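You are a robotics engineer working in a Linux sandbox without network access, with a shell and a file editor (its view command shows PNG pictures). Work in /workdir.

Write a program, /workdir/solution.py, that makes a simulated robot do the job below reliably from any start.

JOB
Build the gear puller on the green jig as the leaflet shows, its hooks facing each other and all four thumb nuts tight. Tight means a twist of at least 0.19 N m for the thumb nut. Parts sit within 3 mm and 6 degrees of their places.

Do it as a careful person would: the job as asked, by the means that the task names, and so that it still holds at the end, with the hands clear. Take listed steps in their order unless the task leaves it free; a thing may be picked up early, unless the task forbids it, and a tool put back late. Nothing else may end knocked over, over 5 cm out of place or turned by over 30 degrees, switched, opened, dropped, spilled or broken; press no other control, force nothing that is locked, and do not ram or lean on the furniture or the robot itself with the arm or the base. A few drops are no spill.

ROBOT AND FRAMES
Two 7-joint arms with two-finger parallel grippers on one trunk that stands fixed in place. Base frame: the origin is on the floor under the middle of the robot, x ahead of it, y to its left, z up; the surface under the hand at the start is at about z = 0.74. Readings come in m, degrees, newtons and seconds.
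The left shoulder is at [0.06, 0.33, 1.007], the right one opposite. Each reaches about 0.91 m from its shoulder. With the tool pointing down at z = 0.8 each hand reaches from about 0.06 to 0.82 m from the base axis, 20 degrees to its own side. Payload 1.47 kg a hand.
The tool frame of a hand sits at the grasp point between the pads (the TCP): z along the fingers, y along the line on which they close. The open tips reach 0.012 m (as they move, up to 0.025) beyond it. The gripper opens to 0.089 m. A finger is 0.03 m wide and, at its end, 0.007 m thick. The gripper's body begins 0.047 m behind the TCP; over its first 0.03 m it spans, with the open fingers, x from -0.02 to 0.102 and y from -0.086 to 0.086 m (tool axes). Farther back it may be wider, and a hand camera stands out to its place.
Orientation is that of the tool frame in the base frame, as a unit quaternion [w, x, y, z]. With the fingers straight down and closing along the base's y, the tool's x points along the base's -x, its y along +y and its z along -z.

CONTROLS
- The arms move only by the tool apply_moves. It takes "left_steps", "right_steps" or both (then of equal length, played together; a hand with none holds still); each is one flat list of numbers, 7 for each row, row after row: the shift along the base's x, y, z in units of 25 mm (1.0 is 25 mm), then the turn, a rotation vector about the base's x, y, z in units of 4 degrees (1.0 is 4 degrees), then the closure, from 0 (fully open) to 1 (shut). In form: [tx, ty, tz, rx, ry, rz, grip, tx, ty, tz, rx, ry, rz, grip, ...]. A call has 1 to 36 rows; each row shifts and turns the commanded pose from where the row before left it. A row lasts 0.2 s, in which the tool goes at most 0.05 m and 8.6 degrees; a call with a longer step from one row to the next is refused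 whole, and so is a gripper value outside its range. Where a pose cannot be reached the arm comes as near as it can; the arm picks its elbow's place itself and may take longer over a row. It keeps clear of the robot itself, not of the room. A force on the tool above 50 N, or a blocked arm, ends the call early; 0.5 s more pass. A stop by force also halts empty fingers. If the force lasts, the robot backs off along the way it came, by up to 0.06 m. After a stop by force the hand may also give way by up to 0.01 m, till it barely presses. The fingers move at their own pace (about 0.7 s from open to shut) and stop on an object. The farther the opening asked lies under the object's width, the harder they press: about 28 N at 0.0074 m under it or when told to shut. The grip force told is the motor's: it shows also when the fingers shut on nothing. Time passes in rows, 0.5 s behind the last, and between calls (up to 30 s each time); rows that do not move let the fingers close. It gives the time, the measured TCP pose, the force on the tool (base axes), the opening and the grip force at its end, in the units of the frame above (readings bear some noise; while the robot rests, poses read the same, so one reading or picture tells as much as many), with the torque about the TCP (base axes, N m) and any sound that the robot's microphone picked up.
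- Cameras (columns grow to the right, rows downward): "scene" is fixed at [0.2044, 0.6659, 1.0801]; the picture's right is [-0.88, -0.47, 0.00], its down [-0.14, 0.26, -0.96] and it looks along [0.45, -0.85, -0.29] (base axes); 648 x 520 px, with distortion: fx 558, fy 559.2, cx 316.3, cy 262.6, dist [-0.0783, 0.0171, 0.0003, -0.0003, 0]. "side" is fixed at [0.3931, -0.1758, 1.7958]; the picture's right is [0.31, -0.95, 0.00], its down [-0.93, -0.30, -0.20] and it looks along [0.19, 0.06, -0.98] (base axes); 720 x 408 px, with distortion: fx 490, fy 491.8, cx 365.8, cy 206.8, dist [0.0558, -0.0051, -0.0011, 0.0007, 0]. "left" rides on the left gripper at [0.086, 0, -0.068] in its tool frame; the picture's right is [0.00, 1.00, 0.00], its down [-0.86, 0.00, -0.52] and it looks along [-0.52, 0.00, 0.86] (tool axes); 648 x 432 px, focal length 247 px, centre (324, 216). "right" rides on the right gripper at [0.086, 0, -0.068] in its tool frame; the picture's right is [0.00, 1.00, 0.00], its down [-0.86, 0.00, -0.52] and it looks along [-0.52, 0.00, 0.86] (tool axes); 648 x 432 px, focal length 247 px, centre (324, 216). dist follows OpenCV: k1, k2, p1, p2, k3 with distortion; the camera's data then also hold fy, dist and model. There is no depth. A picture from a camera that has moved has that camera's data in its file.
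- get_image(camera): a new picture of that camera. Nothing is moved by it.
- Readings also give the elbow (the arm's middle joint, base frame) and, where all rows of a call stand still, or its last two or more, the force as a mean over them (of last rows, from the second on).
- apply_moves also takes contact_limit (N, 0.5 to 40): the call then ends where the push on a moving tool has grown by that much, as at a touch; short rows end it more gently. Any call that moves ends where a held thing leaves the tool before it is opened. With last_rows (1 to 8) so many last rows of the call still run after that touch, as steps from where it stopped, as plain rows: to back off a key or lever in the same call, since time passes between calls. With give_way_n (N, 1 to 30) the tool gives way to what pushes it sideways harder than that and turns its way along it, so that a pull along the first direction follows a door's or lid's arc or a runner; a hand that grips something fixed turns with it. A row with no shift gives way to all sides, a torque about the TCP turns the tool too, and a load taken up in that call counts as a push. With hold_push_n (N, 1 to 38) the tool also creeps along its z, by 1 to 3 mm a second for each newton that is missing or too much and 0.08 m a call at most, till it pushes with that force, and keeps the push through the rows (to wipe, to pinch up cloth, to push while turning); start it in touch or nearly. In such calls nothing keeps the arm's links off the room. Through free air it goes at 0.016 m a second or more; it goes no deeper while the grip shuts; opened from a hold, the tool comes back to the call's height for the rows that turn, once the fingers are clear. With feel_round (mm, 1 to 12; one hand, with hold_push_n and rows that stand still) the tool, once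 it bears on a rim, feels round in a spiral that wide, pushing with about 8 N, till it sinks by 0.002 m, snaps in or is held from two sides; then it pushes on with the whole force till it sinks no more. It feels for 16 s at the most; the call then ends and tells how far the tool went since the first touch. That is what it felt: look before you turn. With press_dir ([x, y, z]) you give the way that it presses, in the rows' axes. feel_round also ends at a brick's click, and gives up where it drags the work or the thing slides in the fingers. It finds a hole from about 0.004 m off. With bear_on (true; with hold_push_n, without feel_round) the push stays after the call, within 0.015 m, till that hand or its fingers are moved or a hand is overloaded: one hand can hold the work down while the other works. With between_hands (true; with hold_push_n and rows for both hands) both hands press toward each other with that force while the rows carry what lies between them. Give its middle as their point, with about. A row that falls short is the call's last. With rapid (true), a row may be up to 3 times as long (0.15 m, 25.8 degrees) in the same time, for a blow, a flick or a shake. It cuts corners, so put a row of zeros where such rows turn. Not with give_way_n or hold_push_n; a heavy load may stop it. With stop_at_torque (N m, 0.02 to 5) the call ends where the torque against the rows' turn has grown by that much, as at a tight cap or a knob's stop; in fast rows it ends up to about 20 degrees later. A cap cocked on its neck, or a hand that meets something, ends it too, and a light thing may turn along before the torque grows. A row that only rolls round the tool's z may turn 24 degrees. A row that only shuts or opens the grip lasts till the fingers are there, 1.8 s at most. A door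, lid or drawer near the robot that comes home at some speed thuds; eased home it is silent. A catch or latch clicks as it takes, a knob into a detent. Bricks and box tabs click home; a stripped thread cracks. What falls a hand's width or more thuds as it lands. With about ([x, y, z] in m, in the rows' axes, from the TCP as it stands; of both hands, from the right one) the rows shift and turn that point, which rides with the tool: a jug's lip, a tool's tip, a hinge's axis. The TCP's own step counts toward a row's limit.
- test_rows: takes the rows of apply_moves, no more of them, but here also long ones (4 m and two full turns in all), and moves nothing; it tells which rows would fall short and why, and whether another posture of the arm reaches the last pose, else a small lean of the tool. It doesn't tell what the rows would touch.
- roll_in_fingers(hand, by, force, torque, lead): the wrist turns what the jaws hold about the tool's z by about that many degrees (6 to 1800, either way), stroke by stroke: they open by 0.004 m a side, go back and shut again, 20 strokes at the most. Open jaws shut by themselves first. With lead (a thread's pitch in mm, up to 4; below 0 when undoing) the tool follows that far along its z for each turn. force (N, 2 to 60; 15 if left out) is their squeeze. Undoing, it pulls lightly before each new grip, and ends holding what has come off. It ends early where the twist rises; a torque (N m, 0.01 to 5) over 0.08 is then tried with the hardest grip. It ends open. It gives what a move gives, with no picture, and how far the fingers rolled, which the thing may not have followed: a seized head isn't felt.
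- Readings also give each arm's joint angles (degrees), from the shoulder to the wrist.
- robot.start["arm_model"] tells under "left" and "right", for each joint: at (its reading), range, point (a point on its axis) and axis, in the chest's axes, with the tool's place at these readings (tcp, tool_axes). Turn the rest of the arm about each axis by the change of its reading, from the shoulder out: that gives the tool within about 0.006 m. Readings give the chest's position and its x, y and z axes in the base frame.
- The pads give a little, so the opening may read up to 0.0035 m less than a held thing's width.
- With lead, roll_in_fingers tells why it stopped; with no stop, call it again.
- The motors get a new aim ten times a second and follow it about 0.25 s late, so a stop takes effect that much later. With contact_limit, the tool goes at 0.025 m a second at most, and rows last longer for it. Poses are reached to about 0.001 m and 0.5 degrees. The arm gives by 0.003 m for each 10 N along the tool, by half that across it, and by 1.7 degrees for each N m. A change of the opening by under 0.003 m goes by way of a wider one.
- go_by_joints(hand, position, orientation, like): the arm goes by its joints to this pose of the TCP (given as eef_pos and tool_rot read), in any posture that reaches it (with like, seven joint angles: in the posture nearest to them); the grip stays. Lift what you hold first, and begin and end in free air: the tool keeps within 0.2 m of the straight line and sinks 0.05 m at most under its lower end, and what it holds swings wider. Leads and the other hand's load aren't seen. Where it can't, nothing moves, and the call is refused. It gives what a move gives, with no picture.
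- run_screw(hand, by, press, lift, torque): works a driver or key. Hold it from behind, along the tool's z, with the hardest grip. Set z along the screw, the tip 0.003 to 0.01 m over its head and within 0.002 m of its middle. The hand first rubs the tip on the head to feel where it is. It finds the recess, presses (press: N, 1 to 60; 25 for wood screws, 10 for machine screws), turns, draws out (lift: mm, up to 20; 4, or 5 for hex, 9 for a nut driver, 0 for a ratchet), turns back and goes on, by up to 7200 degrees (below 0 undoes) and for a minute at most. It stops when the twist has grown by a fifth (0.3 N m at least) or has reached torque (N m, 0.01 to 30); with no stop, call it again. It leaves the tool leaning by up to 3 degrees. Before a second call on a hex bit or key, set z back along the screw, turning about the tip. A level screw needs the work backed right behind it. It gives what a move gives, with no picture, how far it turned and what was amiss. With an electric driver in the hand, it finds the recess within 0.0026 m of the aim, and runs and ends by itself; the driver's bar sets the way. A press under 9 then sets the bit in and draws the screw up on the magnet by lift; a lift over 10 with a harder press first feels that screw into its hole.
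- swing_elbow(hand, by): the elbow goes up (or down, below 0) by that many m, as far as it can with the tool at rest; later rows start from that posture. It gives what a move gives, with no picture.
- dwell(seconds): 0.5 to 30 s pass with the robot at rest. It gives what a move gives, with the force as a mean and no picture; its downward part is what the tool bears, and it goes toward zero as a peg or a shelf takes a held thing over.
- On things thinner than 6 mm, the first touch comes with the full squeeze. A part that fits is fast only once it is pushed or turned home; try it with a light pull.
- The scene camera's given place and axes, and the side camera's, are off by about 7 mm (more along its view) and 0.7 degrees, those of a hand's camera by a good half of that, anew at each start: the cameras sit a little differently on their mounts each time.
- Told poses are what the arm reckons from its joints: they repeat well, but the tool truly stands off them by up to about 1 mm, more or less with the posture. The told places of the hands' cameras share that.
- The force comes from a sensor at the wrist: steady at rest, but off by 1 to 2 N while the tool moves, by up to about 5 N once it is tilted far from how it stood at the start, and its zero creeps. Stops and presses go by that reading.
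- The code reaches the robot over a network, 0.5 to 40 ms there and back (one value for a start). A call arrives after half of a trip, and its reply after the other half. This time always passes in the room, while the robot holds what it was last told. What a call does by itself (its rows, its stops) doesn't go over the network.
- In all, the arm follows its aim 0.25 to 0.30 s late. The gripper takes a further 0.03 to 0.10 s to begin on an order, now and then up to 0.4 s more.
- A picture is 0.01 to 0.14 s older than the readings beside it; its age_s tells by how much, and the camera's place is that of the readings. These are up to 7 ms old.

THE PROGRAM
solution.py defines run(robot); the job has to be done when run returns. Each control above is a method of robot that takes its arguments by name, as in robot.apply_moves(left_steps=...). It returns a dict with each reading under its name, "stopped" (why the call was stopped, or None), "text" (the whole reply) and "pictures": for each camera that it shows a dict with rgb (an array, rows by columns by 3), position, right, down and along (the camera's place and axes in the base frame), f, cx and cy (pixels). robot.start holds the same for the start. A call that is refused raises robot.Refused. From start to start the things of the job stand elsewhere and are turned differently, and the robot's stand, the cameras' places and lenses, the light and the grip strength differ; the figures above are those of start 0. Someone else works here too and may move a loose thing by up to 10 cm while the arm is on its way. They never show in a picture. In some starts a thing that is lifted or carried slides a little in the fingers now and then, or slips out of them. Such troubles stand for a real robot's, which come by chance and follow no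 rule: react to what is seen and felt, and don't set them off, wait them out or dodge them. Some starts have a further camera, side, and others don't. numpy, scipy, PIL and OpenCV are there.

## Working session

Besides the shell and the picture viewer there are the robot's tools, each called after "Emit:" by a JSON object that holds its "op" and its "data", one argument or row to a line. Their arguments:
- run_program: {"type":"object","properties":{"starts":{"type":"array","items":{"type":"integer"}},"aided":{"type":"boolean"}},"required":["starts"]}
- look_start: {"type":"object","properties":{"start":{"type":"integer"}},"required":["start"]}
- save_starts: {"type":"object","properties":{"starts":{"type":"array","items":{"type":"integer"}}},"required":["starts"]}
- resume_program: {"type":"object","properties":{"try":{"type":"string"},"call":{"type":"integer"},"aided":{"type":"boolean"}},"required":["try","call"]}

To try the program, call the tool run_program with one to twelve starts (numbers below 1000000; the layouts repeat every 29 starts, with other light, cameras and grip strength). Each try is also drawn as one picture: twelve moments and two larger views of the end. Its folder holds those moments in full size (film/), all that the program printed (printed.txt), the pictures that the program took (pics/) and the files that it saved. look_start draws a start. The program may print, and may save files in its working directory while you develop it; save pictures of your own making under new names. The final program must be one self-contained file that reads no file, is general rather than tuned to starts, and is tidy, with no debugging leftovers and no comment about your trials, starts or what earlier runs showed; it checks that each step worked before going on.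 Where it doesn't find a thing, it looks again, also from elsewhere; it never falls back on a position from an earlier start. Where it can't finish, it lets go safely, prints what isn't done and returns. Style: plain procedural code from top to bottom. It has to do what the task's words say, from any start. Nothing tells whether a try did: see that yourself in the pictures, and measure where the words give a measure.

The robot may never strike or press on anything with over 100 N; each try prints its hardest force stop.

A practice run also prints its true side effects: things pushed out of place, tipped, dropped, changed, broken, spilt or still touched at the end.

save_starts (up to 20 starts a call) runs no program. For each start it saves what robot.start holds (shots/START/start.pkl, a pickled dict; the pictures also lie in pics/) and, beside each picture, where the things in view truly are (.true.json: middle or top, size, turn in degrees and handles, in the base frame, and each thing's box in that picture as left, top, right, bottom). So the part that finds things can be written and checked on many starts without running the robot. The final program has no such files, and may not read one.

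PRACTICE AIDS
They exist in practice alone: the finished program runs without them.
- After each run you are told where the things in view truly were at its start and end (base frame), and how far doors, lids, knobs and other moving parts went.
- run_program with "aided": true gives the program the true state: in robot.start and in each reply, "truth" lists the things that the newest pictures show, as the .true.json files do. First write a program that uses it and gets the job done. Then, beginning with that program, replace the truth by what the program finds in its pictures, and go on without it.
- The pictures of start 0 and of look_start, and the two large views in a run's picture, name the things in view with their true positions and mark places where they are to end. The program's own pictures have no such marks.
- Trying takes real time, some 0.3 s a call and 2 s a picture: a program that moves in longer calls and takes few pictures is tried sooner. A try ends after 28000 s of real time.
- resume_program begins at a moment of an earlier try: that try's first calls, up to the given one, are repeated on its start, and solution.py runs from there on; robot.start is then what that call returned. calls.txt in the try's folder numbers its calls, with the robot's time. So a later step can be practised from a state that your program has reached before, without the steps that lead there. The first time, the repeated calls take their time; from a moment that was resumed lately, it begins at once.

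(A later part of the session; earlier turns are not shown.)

```bash
cd /workdir && cat src/a_geometry.py src/b_shapes.py src/c_fit.py
```

```text
from functools import lru_cache
from itertools import product

import cv2
import numpy as np
from scipy import fft
from scipy.spatial import ConvexHull
from scipy.spatial.transform import Rotation

MM = 0.001
UP = np.array([0.0, 0.0, 1.0])


# ---------------------------------------------------------------- poses (4 x 4 matrices)

def pose(at=(0, 0, 0), turn=(0, 0, 0)):
    """A pose from a place and a rotation vector in degrees."""
    out = np.eye(4)
    out[:3, :3] = cv2.Rodrigues(np.radians(np.array(turn, float)))[0]
    out[:3, 3] = at
    return out


def flat(x, y, z, yaw=0.0):
    return pose((x, y, z), (0, 0, yaw))


def inverse(frame):
    out = np.eye(4)
    out[:3, :3] = frame[:3, :3].T
    out[:3, 3] = -frame[:3, :3].T @ frame[:3, 3]
    return out


def apply(frame, points):
    return np.asarray(points) @ frame[:3, :3].T + frame[:3, 3]


def shifted(frame, by):
    out = frame.copy()
    out[:3, 3] += by
    return out


def turn_between(start, end):
    """The rotation vector (degrees, outer axes) that turns one pose into another."""
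    return Rotation.from_matrix(end[:3, :3] @ start[:3, :3].T).as_rotvec(degrees=True)


def azimuth(vector):
    return np.degrees(np.arctan2(vector[1], vector[0]))


def wrapped(angle, period=360):
    return (angle + period / 2) % period - period / 2


def length(vector):
    return np.linalg.norm(vector)


def unit(vector):
    return vector / np.linalg.norm(vector, axis=-1, keepdims=True)


def raised(frame, by):
    return shifted(frame, UP * by)


def swung(frame, point, angle):
    """A pose turned about the upright through a point."""
    return pose(point, UP * angle) @ pose(-point) @ frame


# ---------------------------------------------------------------- shapes, given in mm

def arc(radius, x=0.0, y=0.0, count=24, start=0.0, span=None):
    steps = np.arange(count) * (360 / count if span is None else span / (count - 1))
    angles = np.radians(start + steps)
    return np.column_stack([x + radius * np.cos(angles), y + radius * np.sin(angles)])


def oblong(x0, x1, y0, y1):
    return np.array([[x0, y0], [x1, y0], [x1, y1], [x0, y1]], float)


def at_height(outline, z):
    return np.column_stack([outline, np.full(len(outline), z)])


def prism(outline, z0, z1):
    return np.vstack([at_height(outline, z0), at_height(outline, z1)])


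def solid_shape(pieces):
    """Convex pieces as their faces' planes and their corners."""
    planes = [np.unique(ConvexHull(piece).equations.round(5), axis=0) * [1, 1, 1, MM] for piece in pieces]
    return {"solids": planes, "pieces": [piece * MM for piece in pieces], "corners": np.vstack(pieces) * MM}


def make_shape(pieces, holes=(), spacing=1.5):
    """Convex pieces and the rims of holes, as solids and as points along their edges.

    Each edge point has its direction and the normals of the two faces that meet there.
    """
    edges, shape = [], solid_shape(pieces)
    for number, piece in enumerate(pieces):
        hull = ConvexHull(piece)
        for face, (corners, beside) in enumerate(zip(hull.simplices, hull.neighbors)):
            for k, other in enumerate(beside):
                first, second = hull.equations[face, :3], hull.equations[other, :3]
                if other > face and first @ second < 0.9999:
                    edges.append((piece[corners[k - 1]], piece[corners[k - 2]], first, second, number))
    for outline, z, normal in holes:
        rim = at_height(outline, z)
        for a, b in zip(rim, np.roll(rim, -1, axis=0)):
            edges.append((a, b, normal * UP, unit(np.cross(UP, b - a)), -1))
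    rows = []
    for a, b, first, second, number in edges:
        count = max(1, round(length(b - a) / spacing))
        for share in (np.arange(count) + 0.5) / count:
            rows.append([*(a + share * (b - a)), *unit(b - a), *first, *second, length(b - a) / count, number])
    rows = np.array(rows)
    for number, solid in enumerate(shape["solids"]):
        covered = (rows[:, :3] * MM @ solid[:, :3].T + solid[:, 3]).max(axis=1) < 0.1 * MM
        rows = rows[~covered | (rows[:, 13] == number) | (rows[:, 13] < 0)]
    return {"points": rows[:, :3] * MM, "along": rows[:, 3:6], "first": rows[:, 6:9], "second": rows[:, 9:12],
            "weight": rows[:, 12] / spacing, **shape}


def wire_shape(lines):
    """A shape of straight edges that always show, each given as (start, end, number of points) and mirrored in y."""
    points, along = [], []
    for (start, end, count), mirror in product(lines, np.array([[1, 1, 1], [1, -1, 1]])):
        points += list(np.linspace(start * mirror, end * mirror, 2 * count + 1)[1::2])
        along += [unit(end * mirror - start * mirror)] * count
    facing = np.tile([1.0, 0, 0], (len(points), 1))
    return {"points": np.array(points) * MM, "along": np.array(along), "first": facing, "second": -facing,
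            "weight": np.ones(len(points)), "solids": []}


def placed_shape(shape, frame):
    """The same shape, given in a frame in which it has this pose."""
    return {"weight": shape["weight"], "solids": [solid @ inverse(frame) for solid in shape["solids"]],
            "pieces": [apply(frame, piece) for piece in shape["pieces"]],
            **{key: apply(frame, shape[key]) for key in ("points", "corners")},
            **{key: shape[key] @ frame[:3, :3].T for key in ("along", "first", "second")}}


# ---------------------------------------------------------------- the parts, the jig and the gripper

TABLE = 0.74
JIG_TOP = 0.752
FAR_POCKET, NEAR_POCKET = np.array([64.5, 32.0]), np.array([15.0, 56.0])
BOLT_HEAD, BOLT_LENGTH, STRAP_THICK, LEG_THICK, NUT_HEIGHT = 5.3, 39.3, 4.0, 16.0, 15.0
RAIL_TOP = 0.755
LEAFLET_WIDTH, LEAFLET_SLOPE = 0.42, 2.55
THREAD_PITCH = 1.25


def across_x(radius, x, z):
    return np.column_stack([np.full(16, x), arc(radius, count=16) + [0, z]])


def leg_shape():
    """A leg with its eye at the origin, its shank along -x and its hook towards +y."""
    shank = np.vstack([arc(9.3, count=17, start=-100, span=200), [[-12, 8.1], [-85, 5.3], [-85, -5.3], [-12, -8.1]]])
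    foot = np.array([[-85, 5.3], [-92.2, 19.3], [-94.6, 19.0], [-96.6, -1.8], [-91.6, -5.4], [-85, -5.3]])
    return make_shape([prism(outline, 0.5, 15.5) for outline in (shank, foot)],
                      [(arc(5.1, count=16), 16, 1), (arc(5.1, count=16), 0, -1)])


def jig_shape():
    pieces, holes = [prism(oblong(-86, 86, -84, 84), -12, 0)], []
    for side in (1, -1):
        pieces.append(prism(oblong(-56, -44, side * 40, side * 76), 0, 4))
        for y in (45.7, 70.3):
            pieces.append(np.vstack([at_height(arc(3, -50, side * y, 12), 4), at_height(arc(2, -50, side * y, 12), 14)]))
        for x, y in (FAR_POCKET, NEAR_POCKET):
            holes.append((arc(8.78, x, side * y, 6, 30), 0, 1))
    return make_shape(pieces, holes, 2.0)


STRAP_OUTLINE = np.vstack([arc(10, 27.5, 0, 13, -90, 180), arc(10, -27.5, 0, 13, 90, 180)])
YOKE_OUTLINE = np.vstack([arc(9.8, 0, 32, 13, 5, 170), [[-13, 9.5], [-13, -9.5]],
                          arc(9.8, 0, -32, 13, 185, 170), [[13, -9.5], [13, 9.5]]])
SHAPES = {
    "bolt": make_shape([prism(arc(7.3, count=6), 0, BOLT_HEAD),
                        np.vstack([prism(arc(3.95, count=20), BOLT_HEAD, 37.3), at_height(arc(2.95, count=20), BOLT_LENGTH)])]),
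    "nut": make_shape([prism(arc(11.5, count=32), 3.9, NUT_HEIGHT), prism(arc(8.6), 0, 3.9)],
                      [(arc(4.2, count=16), NUT_HEIGHT, 1), (arc(4.2, count=16), 0, -1)]),
    "strap": make_shape([prism(STRAP_OUTLINE, 0.5, 3.5)], [(arc(4.9, x, 0, 16), 3.5, 1) for x in (27.5, -27.5)]),
    "yoke": make_shape([prism(YOKE_OUTLINE, 0.4, 15.5),
                        np.vstack([across_x(0.5, -68, 8), across_x(5.2, -58, 8), across_x(5.2, 52.2, 8)]),
                        prism(oblong(52.2, 65.7, -6.6, 6.6), 1.4, 14.6)],
                       [(arc(5.1, 0, y, 16), 16, 1) for y in (32, -32)]),
    "leg": leg_shape(),
    "jig": jig_shape(),
    "rest": make_shape([prism(oblong(-100, 100, -25, 25), 0, 5)] + [prism(oblong(-100, 100, y, y + 8), 5, 14.4) for y in (-20, 12)]),
}

# The ways in which a part may lie, as its pose over the floor. A kind's last word names the part.
FALLEN = {"lying bolt": pose((-0.020, 0, 0.0069), (0, 94.5, 0)) @ flat(0, 0, 0, 30),
          "lying nut": pose((-0.0095, 0, 0.0116), (0, 90, 0)),
          "upturned nut": pose((0, 0, NUT_HEIGHT * MM), (0, 180, 0)),
          "hook-up leg": pose((0, 0, 0.0093), (0, -2.4, 0)) @ pose((0, 0.008, 0), (90, 0, 0)),
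          "hook-down leg": pose((0, 0, 0.0093), (0, 6.2, 0)) @ pose((0, -0.008, 0), (-90, 0, 0))}
LIES = {"yoke": pose(), "left leg": pose((0, 0, LEG_THICK * MM), (180, 0, 0)), "right leg": pose(),
        "nut": pose(), "strap": pose(), "bolt": pose(), **FALLEN}
SHAPES.update({kind: placed_shape(SHAPES[kind.split()[-1]], frame) for kind, frame in LIES.items()})

MOUNT = pose((0.0862, 0, -0.0676))
MOUNT[:3, :3] = np.transpose([[0, 1, 0], [-0.85587, 0, -0.5172], [-0.5172, 0, 0.85587]])
WIDE_OPEN = 0.0889


def tip_reach(opening):
    """How far the fingertips reach beyond the TCP at this opening."""
    return np.sqrt(0.055 ** 2 - (opening / 2 - 0.009) ** 2) - 0.030


def finger_pieces(opening):
    """The fingers, their links and the palm as convex pieces, in mm in the tool's frame."""
    pad, tip = opening / 2 / MM, tip_reach(opening) / MM
    pieces = [prism(oblong(-38, 38, -60, 60), -140, -51)]
    for side in (1, -1):
        pieces.append(prism(oblong(-15.5, 15.5, side * pad, side * (pad + 7)), tip - 38, tip))
        pieces.append(prism(oblong(-8, 8, side * (pad + 1), side * (pad + 14.5)), tip - 42, tip - 14))
        pieces.append(np.vstack([at_height(oblong(-16, 16, side * (pad + 1), side * (pad + 15)), tip - 40),
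                                 at_height(oblong(-16, 16, side * (pad + 3), side * (pad + 29)), tip - 58),
                                 at_height(oblong(-20, 20, side * 10, side * 58), -75)]))
    return pieces


# ---------------------------------------------------------------- fitting shapes to the edges in pictures

def to_pixels(picture, points):
    """Pixels of points that are given in the camera's frame."""
    return points[..., :2] / np.maximum(points[..., 2:], MM) * picture["f"] + picture["centre"]


def hidden(points, eye, solids, margin):
    """Which points have one of the solids, grown by the margin, between them and the eye."""
    out = np.zeros(len(points), bool)
    for solid in solids:
        room = margin - points @ solid[:, :3].T - solid[:, 3]
        rate = (eye - points) @ solid[:, :3].T
        share = room / np.where(np.abs(rate) < 1e-9, 1e-9, rate)
        enter = np.where(rate <= -1e-9, share, 0).max(axis=1, initial=0)
        leave = np.where(rate > -1e-9, share, 1).min(axis=1, initial=1)
        out |= enter < leave
    return out


def visible_edges(picture, shape, frame, blockers):
    """The edge points that show when the shape has this pose in the camera's frame."""
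    eye = inverse(frame)[:3, 3]
    sight = unit(eye - shape["points"])
    first, second = (sight * shape["first"]).sum(axis=1), (sight * shape["second"]).sum(axis=1)
    sharp = (shape["first"] * shape["second"]).sum(axis=1) < 0.6
    outline = first * second < 0
    shown = np.flatnonzero(outline | (sharp & (first > 0) & (second > 0)))
    shown = shown[~hidden(shape["points"][shown], eye, shape["solids"], -0.3 * MM)]
    seen = apply(frame, shape["points"][shown])
    pixels = to_pixels(picture, seen)
    keep = ((pixels > 3) & (pixels < np.array(picture["rgb"].shape[1::-1]) - 4)).all(axis=1)
    for other, place in blockers:
        back = inverse(place)
        keep[keep] = ~hidden(apply(back, seen[keep]), back[:3, 3], other["solids"], 0.8 * MM)
    return shown[keep]


def find_edges(picture, shape, frame, shown, span):
    """Looks across each shown edge point for steps in colour, up to span pixels off."""
    points = shape["points"][shown]
    pixels = to_pixels(picture, apply(frame, points))
    run = to_pixels(picture, apply(frame, points + MM * shape["along"][shown])) - pixels
    along = unit(run + 1e-9)
    across = along[:, ::-1] * [1, -1]
    offsets = np.arange(-span - 1.5, span + 1.6, 0.5)
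    grid = pixels[:, None] + offsets[:, None] * across[:, None]
    colour = sum(cv2.remap(picture["smooth"], (grid + side * along[:, None]).astype(np.float32), None,
                           cv2.INTER_CUBIC, borderMode=cv2.BORDER_REPLICATE) for side in (-0.8, 0, 0.8)) / 3
    step = np.linalg.norm(colour[:, 2:] - colour[:, :-2], axis=2)
    left, middle, right = step[:, :-2], step[:, 1:-1], step[:, 2:]
    peak = (middle > left) & (middle >= right)
    where = offsets[2:-2] + 0.25 * (right - left) / np.maximum(2 * middle - left - right, 1e-6)
    contrast = middle / (colour[:, 2:-2].mean(axis=2) + 40)
    strength = np.where(peak, contrast ** 2 / (contrast ** 2 + 0.1 ** 2), 0)
    weight = shape["weight"][shown] * np.minimum(np.linalg.norm(run, axis=1), 2.0)
    return pixels, across, np.where(peak, where, 0), strength, weight


def fit(terms, spread, spans=(4, 2, 1.5)):
    """Finds the values that lay shapes on their edges in pictures.

    A term is (picture, shape, function from the values to the pose in the camera's frame, blockers).
    The values start at zero and are expected within spread. Gives the values, the share of each
    term's edges that was found, and the values' standard errors.
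    """
    spread = np.array(spread, float)
    values, nudges = np.zeros(len(spread)), np.diag(spread) * 0.01
    for span in spans:
        slopes, offers, strengths, weights, owners = [], [], [], [], []
        for number, (picture, shape, frame_of, blockers) in enumerate(terms):
            frame = frame_of(values)
            shown = visible_edges(picture, shape, frame, blockers)
            if len(shown):
                pixels, across, where, strength, weight = find_edges(picture, shape, frame, shown, span)
                moved = [to_pixels(picture, apply(frame_of(values + n), shape["points"][shown])) for n in nudges]
                slopes.append(((np.array(moved) - pixels) * across).sum(axis=2).T * 100)
                offers.append(where), strengths.append(strength), weights.append(weight)
                owners.append(np.full(len(shown), number))
        if not slopes:
            return values, np.zeros(len(terms)), spread
        slope, offer, strength, weight, owner = map(np.concatenate, (slopes, offers, strengths, weights, owners))
        change, rows = np.zeros(len(spread)), np.arange(len(slope))
        for width in np.geomspace(span * 0.6, max(0.5, span * 0.25), 5):
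            support = strength * np.exp(-0.5 * ((offer - (slope @ change)[:, None]) / width) ** 2)
            best = support.argmax(axis=1)
            trust = support[rows, best] * weight
            normal = slope.T @ (slope * trust[:, None]) + np.eye(len(spread)) * 2
            change = np.linalg.solve(normal, slope.T @ (offer[rows, best] * trust) - 2 * values / spread)
        values = values + change * spread
    found = np.bincount(owner, trust, len(terms)) / np.maximum(np.bincount(owner, weight, len(terms)), 1e-6)
    return values, found, np.sqrt(2 * np.diag(np.linalg.inv(normal))) * spread
```

```bash
cd /workdir && cat src/d_find.py src/e_arm.py
```

```text
# ---------------------------------------------------------------- finding things in the hands' pictures

FINGER_LINES = [((15.48, 46.2, 9.95), (15.48, 50.3, 9.95), 6), ((15.48, 51.7, 8.45), (15.48, 51.7, -6), 16),
                ((7.48, 58.68, -9), (7.48, 58.68, -27), 20), ((12, 44.72, 10.89), (-11, 44.72, 10.89), 20),
                ((-14.86, 44.72, 6), (-14.86, 44.72, -22), 30), ((6.48, 66, -34.2), (6.48, 78, -46.19), 30)]
LEAFLET_SIDES = [((-3, 210, 0), (70, 210, 186), 60)]
CELL = 1.5 * MM


def loop(outline):
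    return np.vstack([outline, outline[:1]])


def leg_looks(hook):
    outline = np.vstack([arc(9.3, count=13, start=-90, span=180), [[-85, 5.3], [-92.2, 19.3], [-94.6, 19.0], [-96.6, -1.8],
                                                                   [-91.6, -5.4], [-85, -5.3]]])
    return {"origin": 0.044, "yaws": range(0, 360, 4), "skin": at_height(oblong(-70, -20, -2, 2), 16),
            "outlines": [(15.5, loop(shape * [1, hook] + [44, 0])) for shape in (outline, arc(4.8))]}


def spindle_outline(steps):
    """The outline of a round thing on its side, from (x, radius) along it."""
    return loop(np.vstack([steps, np.array(steps[::-1]) * [1, -1]]))


# How each kind of thing looks from above: its outlines at their heights, its possible turns, points that bear its colour.
LOOKS = {
    "bolt": {"yaws": [0], "also": (0, 20, 40), "close": (0, 20, -20), "skin": at_height(arc(1.5, count=6), 38),
             "outlines": [(4, loop(arc(7))), (39, loop(arc(3.4)))]},
    "lying bolt": {"yaws": range(0, 360, 8), "skin": at_height(oblong(-10, 12, -2, 2), 8),
                   "outlines": [(5, spindle_outline([(-20, 7), (-14.7, 7), (-14.6, 4), (19, 4)]))]},
    "nut": {"yaws": [0], "skin": at_height(arc(8, count=12), 15),
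            "outlines": [(15, loop(arc(radius))) for radius in (11.5, 4.2, 4.2)]},
    "upturned nut": {"yaws": [0], "skin": at_height(arc(6.5, count=12), 15),
                     "outlines": [(11, loop(arc(11.5))), (15, loop(arc(4.2))), (15, loop(arc(4.2)))]},
    "lying nut": {"yaws": range(0, 360, 10), "skin": at_height(oblong(-3, 3, -4, 4), 22),
                  "outlines": [(12, spindle_outline([(-9.5, 8.6), (-5.6, 8.6), (-5.5, 11.5), (5.5, 11.5)]))]},
    "strap": {"yaws": range(0, 180, 5), "skin": at_height(oblong(-15, 15, -4, 4), 4),
              "outlines": [(3, loop(outline)) for outline in (STRAP_OUTLINE, arc(4.7, 27.5), arc(4.7, -27.5))]},
    "yoke": {"yaws": range(0, 180, 4), "also": (0, 180), "skin": at_height(oblong(-6, 6, -18, 18), 16),
             "outlines": [(15.5, loop(outline)) for outline in (YOKE_OUTLINE, arc(4.8, 0, 32), arc(4.8, 0, -32))]
             + [(8, np.array([[x * 15, y], [x * 55, y]])) for x in (1, -1) for y in (5.2, -5.2)]},
    "left leg": leg_looks(-1),
    "right leg": leg_looks(1),
    "hook-up leg": {"origin": 0.044, "yaws": range(0, 180, 4), "also": (0, 180), "skin": at_height(oblong(-70, -20, -2, 2), 14),
                    "outlines": [(13, loop(oblong(-52, 53, -7.5, 7.5)))]},
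    "hook-down leg": {"origin": 0.044, "yaws": range(0, 180, 4), "also": (0, 180), "skin": at_height(oblong(-70, -20, -2, 2), 21),
                      "outlines": [(20, loop(oblong(-52, 53, -7.5, 7.5)))], "handicap": 0.07},
    "jig": {"yaws": range(-42, 43, 3), "skin": at_height(arc(78, count=12), 0), "outlines": [(0, loop(oblong(-86, 86, -84, 84)))]},
}


def family(kind):
    return kind.split()[-1]


def camera_mount(pictures):
    """Where the camera sits on its hand, from the open fingers in its pictures."""
    stack = np.array([picture["smooth"] for picture in pictures])
    mount, edges = MOUNT, wire_shape(FINGER_LINES)
    for blend, spans in ((stack.max(axis=0), (30, 24, 16, 10, 6, 4)), (stack.mean(axis=0), (3, 2, 1.5))):
        term = ({**pictures[0], "smooth": blend}, edges, lambda v: inverse(mount @ pose(v[:3], v[3:])), [])
        values, found, _ = fit([term], [6 * MM] * 3 + [0.5] * 3, spans)
        mount = mount @ pose(values[:3], values[3:])
    return mount, found[0]


def set_mount(picture, mount):
    """Gives a picture its camera's pose, and marks what the fingers cover."""
    pieces = finger_pieces(picture["opening"])
    clear = np.ones(picture["rgb"].shape[:2], np.float32)
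    for piece in pieces:
        corners = np.clip(to_pixels(picture, apply(inverse(mount), piece * MM)), -9999, 9999)
        cv2.fillConvexPoly(clear, cv2.convexHull(corners.astype(np.int32)), 0)
    picture.update(mount=mount, view=inverse(picture["tool"] @ mount), fingers=(solid_shape(pieces), inverse(mount)),
                   clear=cv2.erode(clear, np.ones((7, 7)), borderValue=0))


def grid(window):
    """The x and y of the cells in a window (x0, x1, y0, y1), rows along x."""
    return np.meshgrid(np.arange(window[0], window[1], CELL), np.arange(window[2], window[3], CELL), indexing="ij")


def from_above(picture, image, window, z):
    """An image in the picture's pixels, laid out on the window's cells at height z."""
    lens = np.array([[picture["f"], 0, picture["centre"][0]], [0, picture["f"], picture["centre"][1]], [0, 0, 1]])
    warp = lens @ picture["view"][:3] @ [[0, CELL, window[0]], [CELL, 0, window[2]], [0, 0, z], [0, 0, 1]]
    return cv2.warpPerspective(image, warp, grid(window)[0].shape[::-1], flags=cv2.INTER_LINEAR | cv2.WARP_INVERSE_MAP)


def slants(picture, window, z):
    """For each cell, how far it lies aside of the camera for each metre below it, as x + iy."""
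    (x, y), eye = grid(window), inverse(picture["view"])[:3, 3]
    return ((x - eye[0] + 1j * (y - eye[1])) / (eye[2] - z) + 1e-9).astype(np.complex64)


def view_trust(picture, window, z):
    slant, along = slants(picture, window, z), picture["view"][2, :3]
    ahead = slant.real * along[0] + slant.imag * along[1] > along[2]
    return from_above(picture, picture["clear"], window, z) * ahead / (1 + np.abs(slant) ** 4)


def edges_of(image, rows_first, contrast):
    """Edges as complex numbers: the size is the strength, the angle twice the direction."""
    down, right = cv2.Scharr(image, -1, 0, 1) / 16, cv2.Scharr(image, -1, 1, 0) / 16
    edge = ((down + 1j * right if rows_first else right + 1j * down) ** 2).mean(axis=2)
    return -edge / (np.abs(edge) + contrast ** 2)


def edge_field(pictures, window, z):
    """The edges that lie at height z, as all the pictures show them together."""
    total, weight = 0, 0.1
    for picture in pictures:
        trust = view_trust(picture, window, z)
        total += trust * edges_of(from_above(picture, np.log(picture["smooth"] + 25), window, z), True, 0.15)
        weight += trust
    return total / weight


def shank_field(pictures, window, floor):
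    """How well the two sides of an upright bolt show over each cell."""
    total, weight = 0, 0.1
    for picture in pictures:
        plumb, (v, u) = to_pixels(picture, -picture["view"][:3, 2]), np.indices(picture["clear"].shape)
        ray = np.exp(-2j * np.arctan2(v - plumb[1], u - plumb[0]))
        upright = (edges_of(np.log(picture["smooth"] + 25), False, 0.1) * ray).real.astype(np.float32)
        sides = sum(from_above(picture, upright, window, floor + z * MM) for z in range(8, 37, 4)) / 8
        slant, (rows, columns) = slants(picture, window, floor), np.indices(sides.shape, np.float32)
        aside = 1j * slant / np.abs(slant) * np.float32(MM / CELL)
        left, right = (cv2.remap(sides, columns + off * aside.imag, rows + off * aside.real, cv2.INTER_LINEAR) for off in (4, -4))
        trust = view_trust(picture, window, floor + 20 * MM) / (1 + (0.2 / np.maximum(np.abs(slant), 0.01)) ** 2)
        total += trust * (np.minimum(left, right) / 2 + (left + right) / 4)
        weight += trust
    return total / weight


def match_outlines(fields, outlines, yaws):
    """Slides outlines, given as (height, points in mm), over the edge fields. Gives the best score and yaw per cell."""
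    rows, columns = fields[outlines[0][0]].shape
    size = [fft.next_fast_len(cells + 150) for cells in (rows, columns)]
    spectra = {z: fft.fft2(field, size) for z, field in fields.items()}
    scores = []
    for yaw in yaws:
        patterns, count = {z: np.zeros(size, np.complex64) for z in fields}, 0
        for z, outline in outlines:
            corners = (outline @ [1, 1j]) * np.exp(1j * np.radians(yaw)) * MM / CELL
            way = np.r_[0, np.abs(np.diff(corners)).cumsum()]
            points = np.interp(np.linspace(0, way[-1], int(3 * way[-1]) + 2), way, corners)
            middles, steps = (points[1:] + points[:-1]) / 2, np.diff(points)
            cells = middles.real.round().astype(int), middles.imag.round().astype(int)
            np.add.at(patterns[z], cells, (steps / abs(steps)) ** 2)
            count += len(steps)
        total = sum(spectra[z] * fft.fft2(patterns[z]).conj() for z in fields)
        scores.append(fft.ifft2(total).real[:rows, :columns] / count)
    return np.max(scores, axis=0), np.array(yaws)[np.argmax(scores, axis=0)]


def peaks(score, yaw, window, count, apart):
    """The best matches as (score, x, y, yaw), at least the given distance apart."""
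    score, out = score.copy(), []
    for _ in range(count):
        row, column = np.unravel_index(score.argmax(), score.shape)
        out.append((score[row, column], window[0] + row * CELL, window[2] + column * CELL, yaw[row, column]))
        cv2.circle(score, (int(column), int(row)), int(apart / CELL), -1, -1)
    return out


def best_views(pictures, point, count=4):
    """The pictures that show this point, the nearest first."""
    views = []
    for picture in pictures:
        seen = apply(picture["view"], point)
        u, v = to_pixels(picture, seen).astype(int)
        if 0 <= v < len(picture["clear"]) and 0 <= u < len(picture["clear"].T) and picture["clear"][v, u]:
            views.append((length(seen), len(views), picture))
    return [picture for _, _, picture in sorted(views)[:count]]


def fit_resting(pictures, kind, place, spans=(4, 2, 1.5), others=()):
    """Slides and turns a thing about the upright until it lies on its edges. Gives its pose and the share found."""
    middle = apply(place, SHAPES[kind]["corners"].mean(axis=0))

    def moved(values):
        return shifted(swung(place, middle, values[2]), (values[0], values[1], 0))

    terms = [(picture, SHAPES[kind], lambda v, view=picture["view"]: view @ moved(v),
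              [picture["fingers"]] + [(shape, picture["view"] @ frame) for shape, frame in others])
             for picture in pictures]
    values, found, _ = fit(terms, [4 * MM, 4 * MM, 15 if kind == "bolt" else 5], spans)
    return moved(values), found.mean() if len(found) else 0.0


def colour_fits(picture, kind, place):
    """Whether a thing is brass, red, green or steel, as its kind should be. The table's colour counts as white."""
    pixels = to_pixels(picture, apply(picture["view"] @ place, LOOKS[kind]["skin"] * MM)).astype(np.float32)[None]
    colours = cv2.remap(picture["smooth"], pixels, None, cv2.INTER_LINEAR, borderMode=cv2.BORDER_REPLICATE)[0]
    red, green, blue = (np.median(colours, axis=0) + 3) / (np.median(picture["smooth"][:200:8, ::8], axis=(0, 1)) + 3)
    steel = blue > 0.6 * red
    return {"nut": not steel and green > 0.55 * red, "yoke": green < 0.6 * red, "jig": green > red,
            "leg": steel and red + green + blue < 2.4}.get(family(kind), steel)


def search(pictures, window, kind, floor, count):
    """Looks for a kind of thing on a floor. Gives what may be one, with a score."""
    looks = LOOKS[kind]
    fields = {z: edge_field(pictures, window, floor + z * MM) for z in {z for z, _ in looks["outlines"]}}
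    score, yaw = match_outlines(fields, looks["outlines"], looks["yaws"])
    if kind == "bolt":
        score = np.sqrt(np.maximum(score, 0) * np.maximum(shank_field(pictures, window, floor), 0)) * 1.7
    out = []
    for match, x, y, angle in peaks(score, yaw, window, count, 15 * MM):
        views = best_views(pictures, (x, y, floor + 0.01))
        if views and match > 0.15:
            starts = [flat(x, y, floor, angle + more) @ flat(looks.get("origin", 0), 0, 0) for more in looks.get("also", [0])]
            place, _ = max((fit_resting(views, kind, start) for start in starts), key=lambda item: item[1])
            found = np.mean([fit_resting([view], kind, place, (3, 1.5))[1] for view in views])
            if any(colour_fits(view, kind, place) for view in views):
                out.append({"kind": kind, "pose": place, "score": np.cbrt(match * found ** 2) - looks.get("handicap", 0)})
    return out


def leaflet_foot(pictures, jig):
    """The pose of the leaflet's foot: the long straight edge on the table behind the jig, between the leaflet's sides."""
    window = (jig[0, 3] + 0.14, jig[0, 3] + 0.36, jig[1, 3] - 0.42, jig[1, 3] + 0.42)
    line = np.array([[0, -LEAFLET_WIDTH / 2], [0, LEAFLET_WIDTH / 2]]) / MM
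    score, yaws = match_outlines({0: edge_field(pictures, window, TABLE)}, [(0, line)], np.arange(-12, 12.1, 0.5))
    _, x, y, yaw = peaks(score, yaws, window, 1, CELL)[0]
    sides, fits = wire_shape(LEAFLET_SIDES), []
    for aside in np.arange(-0.042, 0.043, 0.006):
        foot = flat(x, y, TABLE, yaw) @ flat(0, aside, 0)
        terms = [(picture, sides, lambda v, at=picture["view"] @ foot: at @ flat(*v, 0), [picture["fingers"]]) for picture in pictures]
        values, found, _ = fit(terms, (MM, 4 * MM))
        fits.append((found.sum(), foot @ flat(0, values[1], 0)))
    return max(fits, key=lambda item: item[0])[1]


# ---------------------------------------------------------------- moving the arms

HANDS = ("right", "left")
SIDE, OTHER_HAND = {"left": 1, "right": -1}, {"left": "right", "right": "left"}
SHOULDER = {"left": np.array([0.06, 0.33, 1.007]), "right": np.array([0.06, -0.33, 1.007])}
UPPER_ARM, FOREARM, HAND_LENGTH, WRIST_OFFSET = 0.2977, 0.3512, 0.247, 0.076
BODY_POINTS = np.array(list(product((-45, 115), (-45, 45), (-48, -100)))) * MM


def pointing(side, tilt=0.0, lean=0.0):
    """A tool that points down, its camera towards the azimuth side, its fingers tilted that way and leaning across."""
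    return pose(turn=(0, 0, side)) @ pose(turn=(0, -tilt, 0)) @ pose(turn=(180 + lean, 0, 0))


def reach(hand, tools):
    """For tool poses: the arm's length that is to spare (m) and the roll of the wrist (degrees)."""
    way, x, z = tools[..., :3, 3] - SHOULDER[hand], tools[..., :3, 0], tools[..., :3, 2]
    out = unit(way - (way * z).sum(axis=-1, keepdims=True) * z)
    spare = UPPER_ARM + FOREARM - np.linalg.norm(way - HAND_LENGTH * z - WRIST_OFFSET * out, axis=-1)
    return spare, np.degrees(np.arctan2((np.cross(out, x) * z).sum(axis=-1), (out * x).sum(axis=-1)))


def posture(hand, tool):
    """The joint angles that reach a pose with the elbow up and the hand in the plane of the arm."""
    way, z = tool[:3, 3] - SHOULDER[hand], tool[:3, 2]
    out = unit(way - (way @ z) * z)
    normal, wrist = np.cross(out, z), way - HAND_LENGTH * z - WRIST_OFFSET * out
    span = min(length(wrist), UPPER_ARM + FOREARM - 1e-6)
    rise = np.degrees(np.arccos((UPPER_ARM ** 2 + span ** 2 - FOREARM ** 2) / (2 * UPPER_ARM * span))) + 10.16
    fall = np.degrees(np.arccos((FOREARM ** 2 + span ** 2 - UPPER_ARM ** 2) / (2 * FOREARM * span))) + 12.75
    upper, fore = (apply(pose(turn=-angle * normal), unit(wrist)) for angle in (rise, -fall))
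    axes = Rotation.from_matrix(np.column_stack([np.cross(normal, upper), normal, upper]))
    first, second, third = axes.as_euler("ZYZ", degrees=True)
    if abs(third) > 90:
        first, second, third = wrapped(first + 180), -second, wrapped(third + 180)
    bend = np.degrees(np.arctan2(np.cross(fore, z) @ normal, fore @ z))
    sign = -SIDE[hand]
    return np.array([sign * first, second, sign * third, rise + fall, 0, bend, sign * reach(hand, tool)[1]])


def tool_of(job, hand):
    w, x, y, z = job["reading"][hand + "_tool_rot"]
    return pose(job["reading"][hand + "_eef_pos"], Rotation.from_quat([x, y, z, w]).as_rotvec(degrees=True))


def opening_of(job, hand):
    return job["reading"][hand + "_opening"]


def send(job, hand, poses, **options):
    """Leads the arm's aim through the poses, one to a row. Gives why the arm stopped early, or None."""
    for first in range(0, len(poses), 36):
        steps = []
        for target in poses[first:first + 36]:
            aim, job["aim"][hand] = job["aim"][hand], target
            steps += [*(target - aim)[:3, 3] / 0.025, *turn_between(aim, target) / 4, job["grip"][hand]]
        job["reading"] = job["robot"].apply_moves(**{hand + "_steps": np.round(steps, 6).tolist()}, **options)
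        log_reply(job, hand, "rows %d %s" % (len(steps) // 7, options or ""))  #DBG
        stopped = job["reading"]["stopped"] or ("out of reach" if "out of reach" in job["reading"]["text"] else None)
        if stopped:
            job["aim"][hand] = tool_of(job, hand)
            return stopped
    return None


def way_between(hand, start, end, step):
    """Poses on the straight line to the end, turning the way that keeps the wrist within its range."""
    def split(tool):
        swing = Rotation.align_vectors([tool[:3, 2]], [-UP])[0].as_rotvec(degrees=True)
        side = azimuth(pose(turn=-swing)[:3, :3] @ tool[:3, 0])
        return np.r_[tool[:3, 3], swing, wrapped(side - azimuth(tool[:3, 3] - SHOULDER[hand]))]

    def poses_at(shares):
        return [pose(row[:3], row[3:6]) @ pointing(row[6] + azimuth(row[:3] - SHOULDER[hand]))
                for row in first + np.outer(shares, last - first)]

    first, last, shares = split(start), split(end), np.linspace(0, 1, 25)
    poses = poses_at(shares)
    rows = np.cumsum([0] + [max(length((b - a)[:3, 3]) / step, length(turn_between(a, b)) / 7.5) for a, b in zip(poses, poses[1:])])
    return poses_at(np.interp(np.linspace(0, rows[-1], int(rows[-1]) + 2)[1:], rows, shares))


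def glide(job, hand, *targets, step=0.03):
    """Moves through free air. What the tool misses its target by is partly made up for in the next move."""
    poses = [job["aim"][hand]]
    for target in targets:
        poses += way_between(hand, poses[-1], target, step)
    stopped = send(job, hand, poses[1:])
    aim, tool = job["aim"][hand], tool_of(job, hand)
    miss, turn = (tool - aim)[:3, 3], turn_between(aim, tool)
    log(job, "   . miss", hand[0], miss / MM, turn, "spare", reach(hand, aim)[0] / MM)  #DBG
    share = 1.0 if length(miss) > 2 * MM or length(turn) > 1.5 else 0.25
    job["aim"][hand] = shifted(pose(aim[:3, 3], turn * share) @ pose(-aim[:3, 3]) @ aim, miss * share)
    return stopped


def move(job, hand, *targets, step=0.03):
    """Moves through the targets; stuck on the way, the arm goes up and over by its joints. Gives whether it got there."""
    stopped = glide(job, hand, *targets, step=step)
    if stopped and "left the tool" not in stopped:
        log(job, "STUCK", stopped, job["reading"]["text"][-300:].replace("\n", " "))  #DBG
        glide(job, hand, risen(hand, job["aim"][hand], 0.05), drawn_in(job, hand, job["aim"][hand], 0.93))
        straighten_arm(job, hand, drawn_in(job, hand, targets[-1], 0.93))
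        stopped = glide(job, hand, risen(hand, targets[-1], 0.04), targets[-1])
    return not stopped


def lower(job, hand, target, step, limit):
    """Goes straight down to the target, or until the tool meets something. Gives how high above it the tool ends."""
    height = (job["aim"][hand] - target)[2, 3]
    if length(turn_between(job["aim"][hand], target)) > 3 or length((job["aim"][hand] - target)[:2, 3]) > 0.005:
        glide(job, hand, raised(target, height))
    poses = [raised(target, rise) for rise in np.linspace(height, 0, int(abs(height) / step) + 2)[1:]]
    if send(job, hand, poses, contact_limit=limit):
        job["aim"][hand] = raised(target, (tool_of(job, hand) - target)[2, 3])
    return (tool_of(job, hand) - target)[2, 3]


def risen(hand, tool, by):
    """The tool straight above its place: by so much, or as far as the arm reaches."""
    while by > 0 and reach(hand, raised(tool, by))[0] < 0.002:
        by -= 0.002
    return raised(tool, max(by, 0.0))


def lift(job, hand, by):
    glide(job, hand, risen(hand, job["aim"][hand], by), step=0.012)


def set_opening(job, hand, opening):
    job["grip"][hand] = float(np.clip(1 - opening / WIDE_OPEN, 0, 1))


def work_fingers(job, hand, opening):
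    set_opening(job, hand, opening)
    send(job, hand, [job["aim"][hand]])


def straighten_arm(job, hand, tool):
    """Goes to a pose in free air by the joints, into the plain posture, if the arm can."""
    x, y, z, w = Rotation.from_matrix(tool[:3, :3]).as_quat().tolist()
    try:
        job["reading"] = job["robot"].go_by_joints(hand=hand, position=tool[:3, 3].tolist(), orientation=[w, x, y, z],
                                                   like=posture(hand, tool).tolist())
        job["aim"][hand] = tool_of(job, hand) if job["reading"]["stopped"] else tool
        log_reply(job, hand, "joints")  #DBG
    except job["robot"].Refused:
        log(job, "REFUSED joints", show(tool))  #DBG
        glide(job, hand, tool)


def parking(hand):
    return shifted(pointing(30 * SIDE[hand]), (0.36, 0.50 * SIDE[hand], 1.05))


def is_parked(job, hand):
    return length((job["aim"][hand] - parking(hand))[:3, 3]) < 0.02


def drawn_in(job, hand, tool, height):
    """The tool at this height or above, drawn towards its shoulder until it is in easy reach and clear of the leaflet."""
    tool = raised(tool, max(0.0, height - tool[2, 3]))
    back = unit((SHOULDER[hand] - tool[:3, 3]) * [1, 1, 0]) * 0.005
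    for _ in range(80):
        ahead, _, up = apply(inverse(job["leaflet"]) @ tool, BODY_POINTS).T
        if reach(hand, tool)[0] > 0.004 and (ahead < up / LEAFLET_SLOPE - 0.025).all():
            break
        tool = shifted(tool, back)
    return tool


def crossing(job, hand, target, height):
    """The poses by which the tool goes up, over everything on the table, and to above the target."""
    start = job["aim"][hand]
    if length((target - start)[:2, 3]) < 0.012 and length(turn_between(start, target)) < 12:
        return []
    ends = [risen(hand, tool, min(height - tool[2, 3], 0.06)) for tool in (start, target)]
    return [ends[0], drawn_in(job, hand, start, height), drawn_in(job, hand, target, height), ends[1]]


def park(job, hand):
    return is_parked(job, hand) or move(job, hand, *crossing(job, hand, parking(hand), 0.95)[:2], parking(hand), step=0.045)


def travel(job, hand, target):
    """Takes the empty hand to a pose, with the other hand out of the way. Gives whether it got there."""
    way = crossing(job, hand, target, 0.89)
    if not park(job, OTHER_HAND[hand]) or (way and not move(job, hand, *way[:3], step=0.045)):
        return False
    if way and np.abs(job["reading"][hand + "_joint angles"] - posture(hand, way[2])).max() > 15:
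        straighten_arm(job, hand, way[2])
    return move(job, hand, *way[3:], target)


def take_picture(job, hand):
    shot = job["robot"].get_image(camera=hand)
    job["truth"] = shot.get("truth")  #DBG
    shot = shot["pictures"][hand]
    picture = {"rgb": shot["rgb"], "smooth": cv2.GaussianBlur(shot["rgb"].astype(np.float32), (0, 0), 0.6),
               "f": shot["f"], "centre": np.array([shot["cx"], shot["cy"]]) - 0.5,
               "tool": tool_of(job, hand), "opening": opening_of(job, hand)}
    set_mount(picture, job["mount"][hand])
    log_picture(job, hand, picture)  #DBG
    return picture
```

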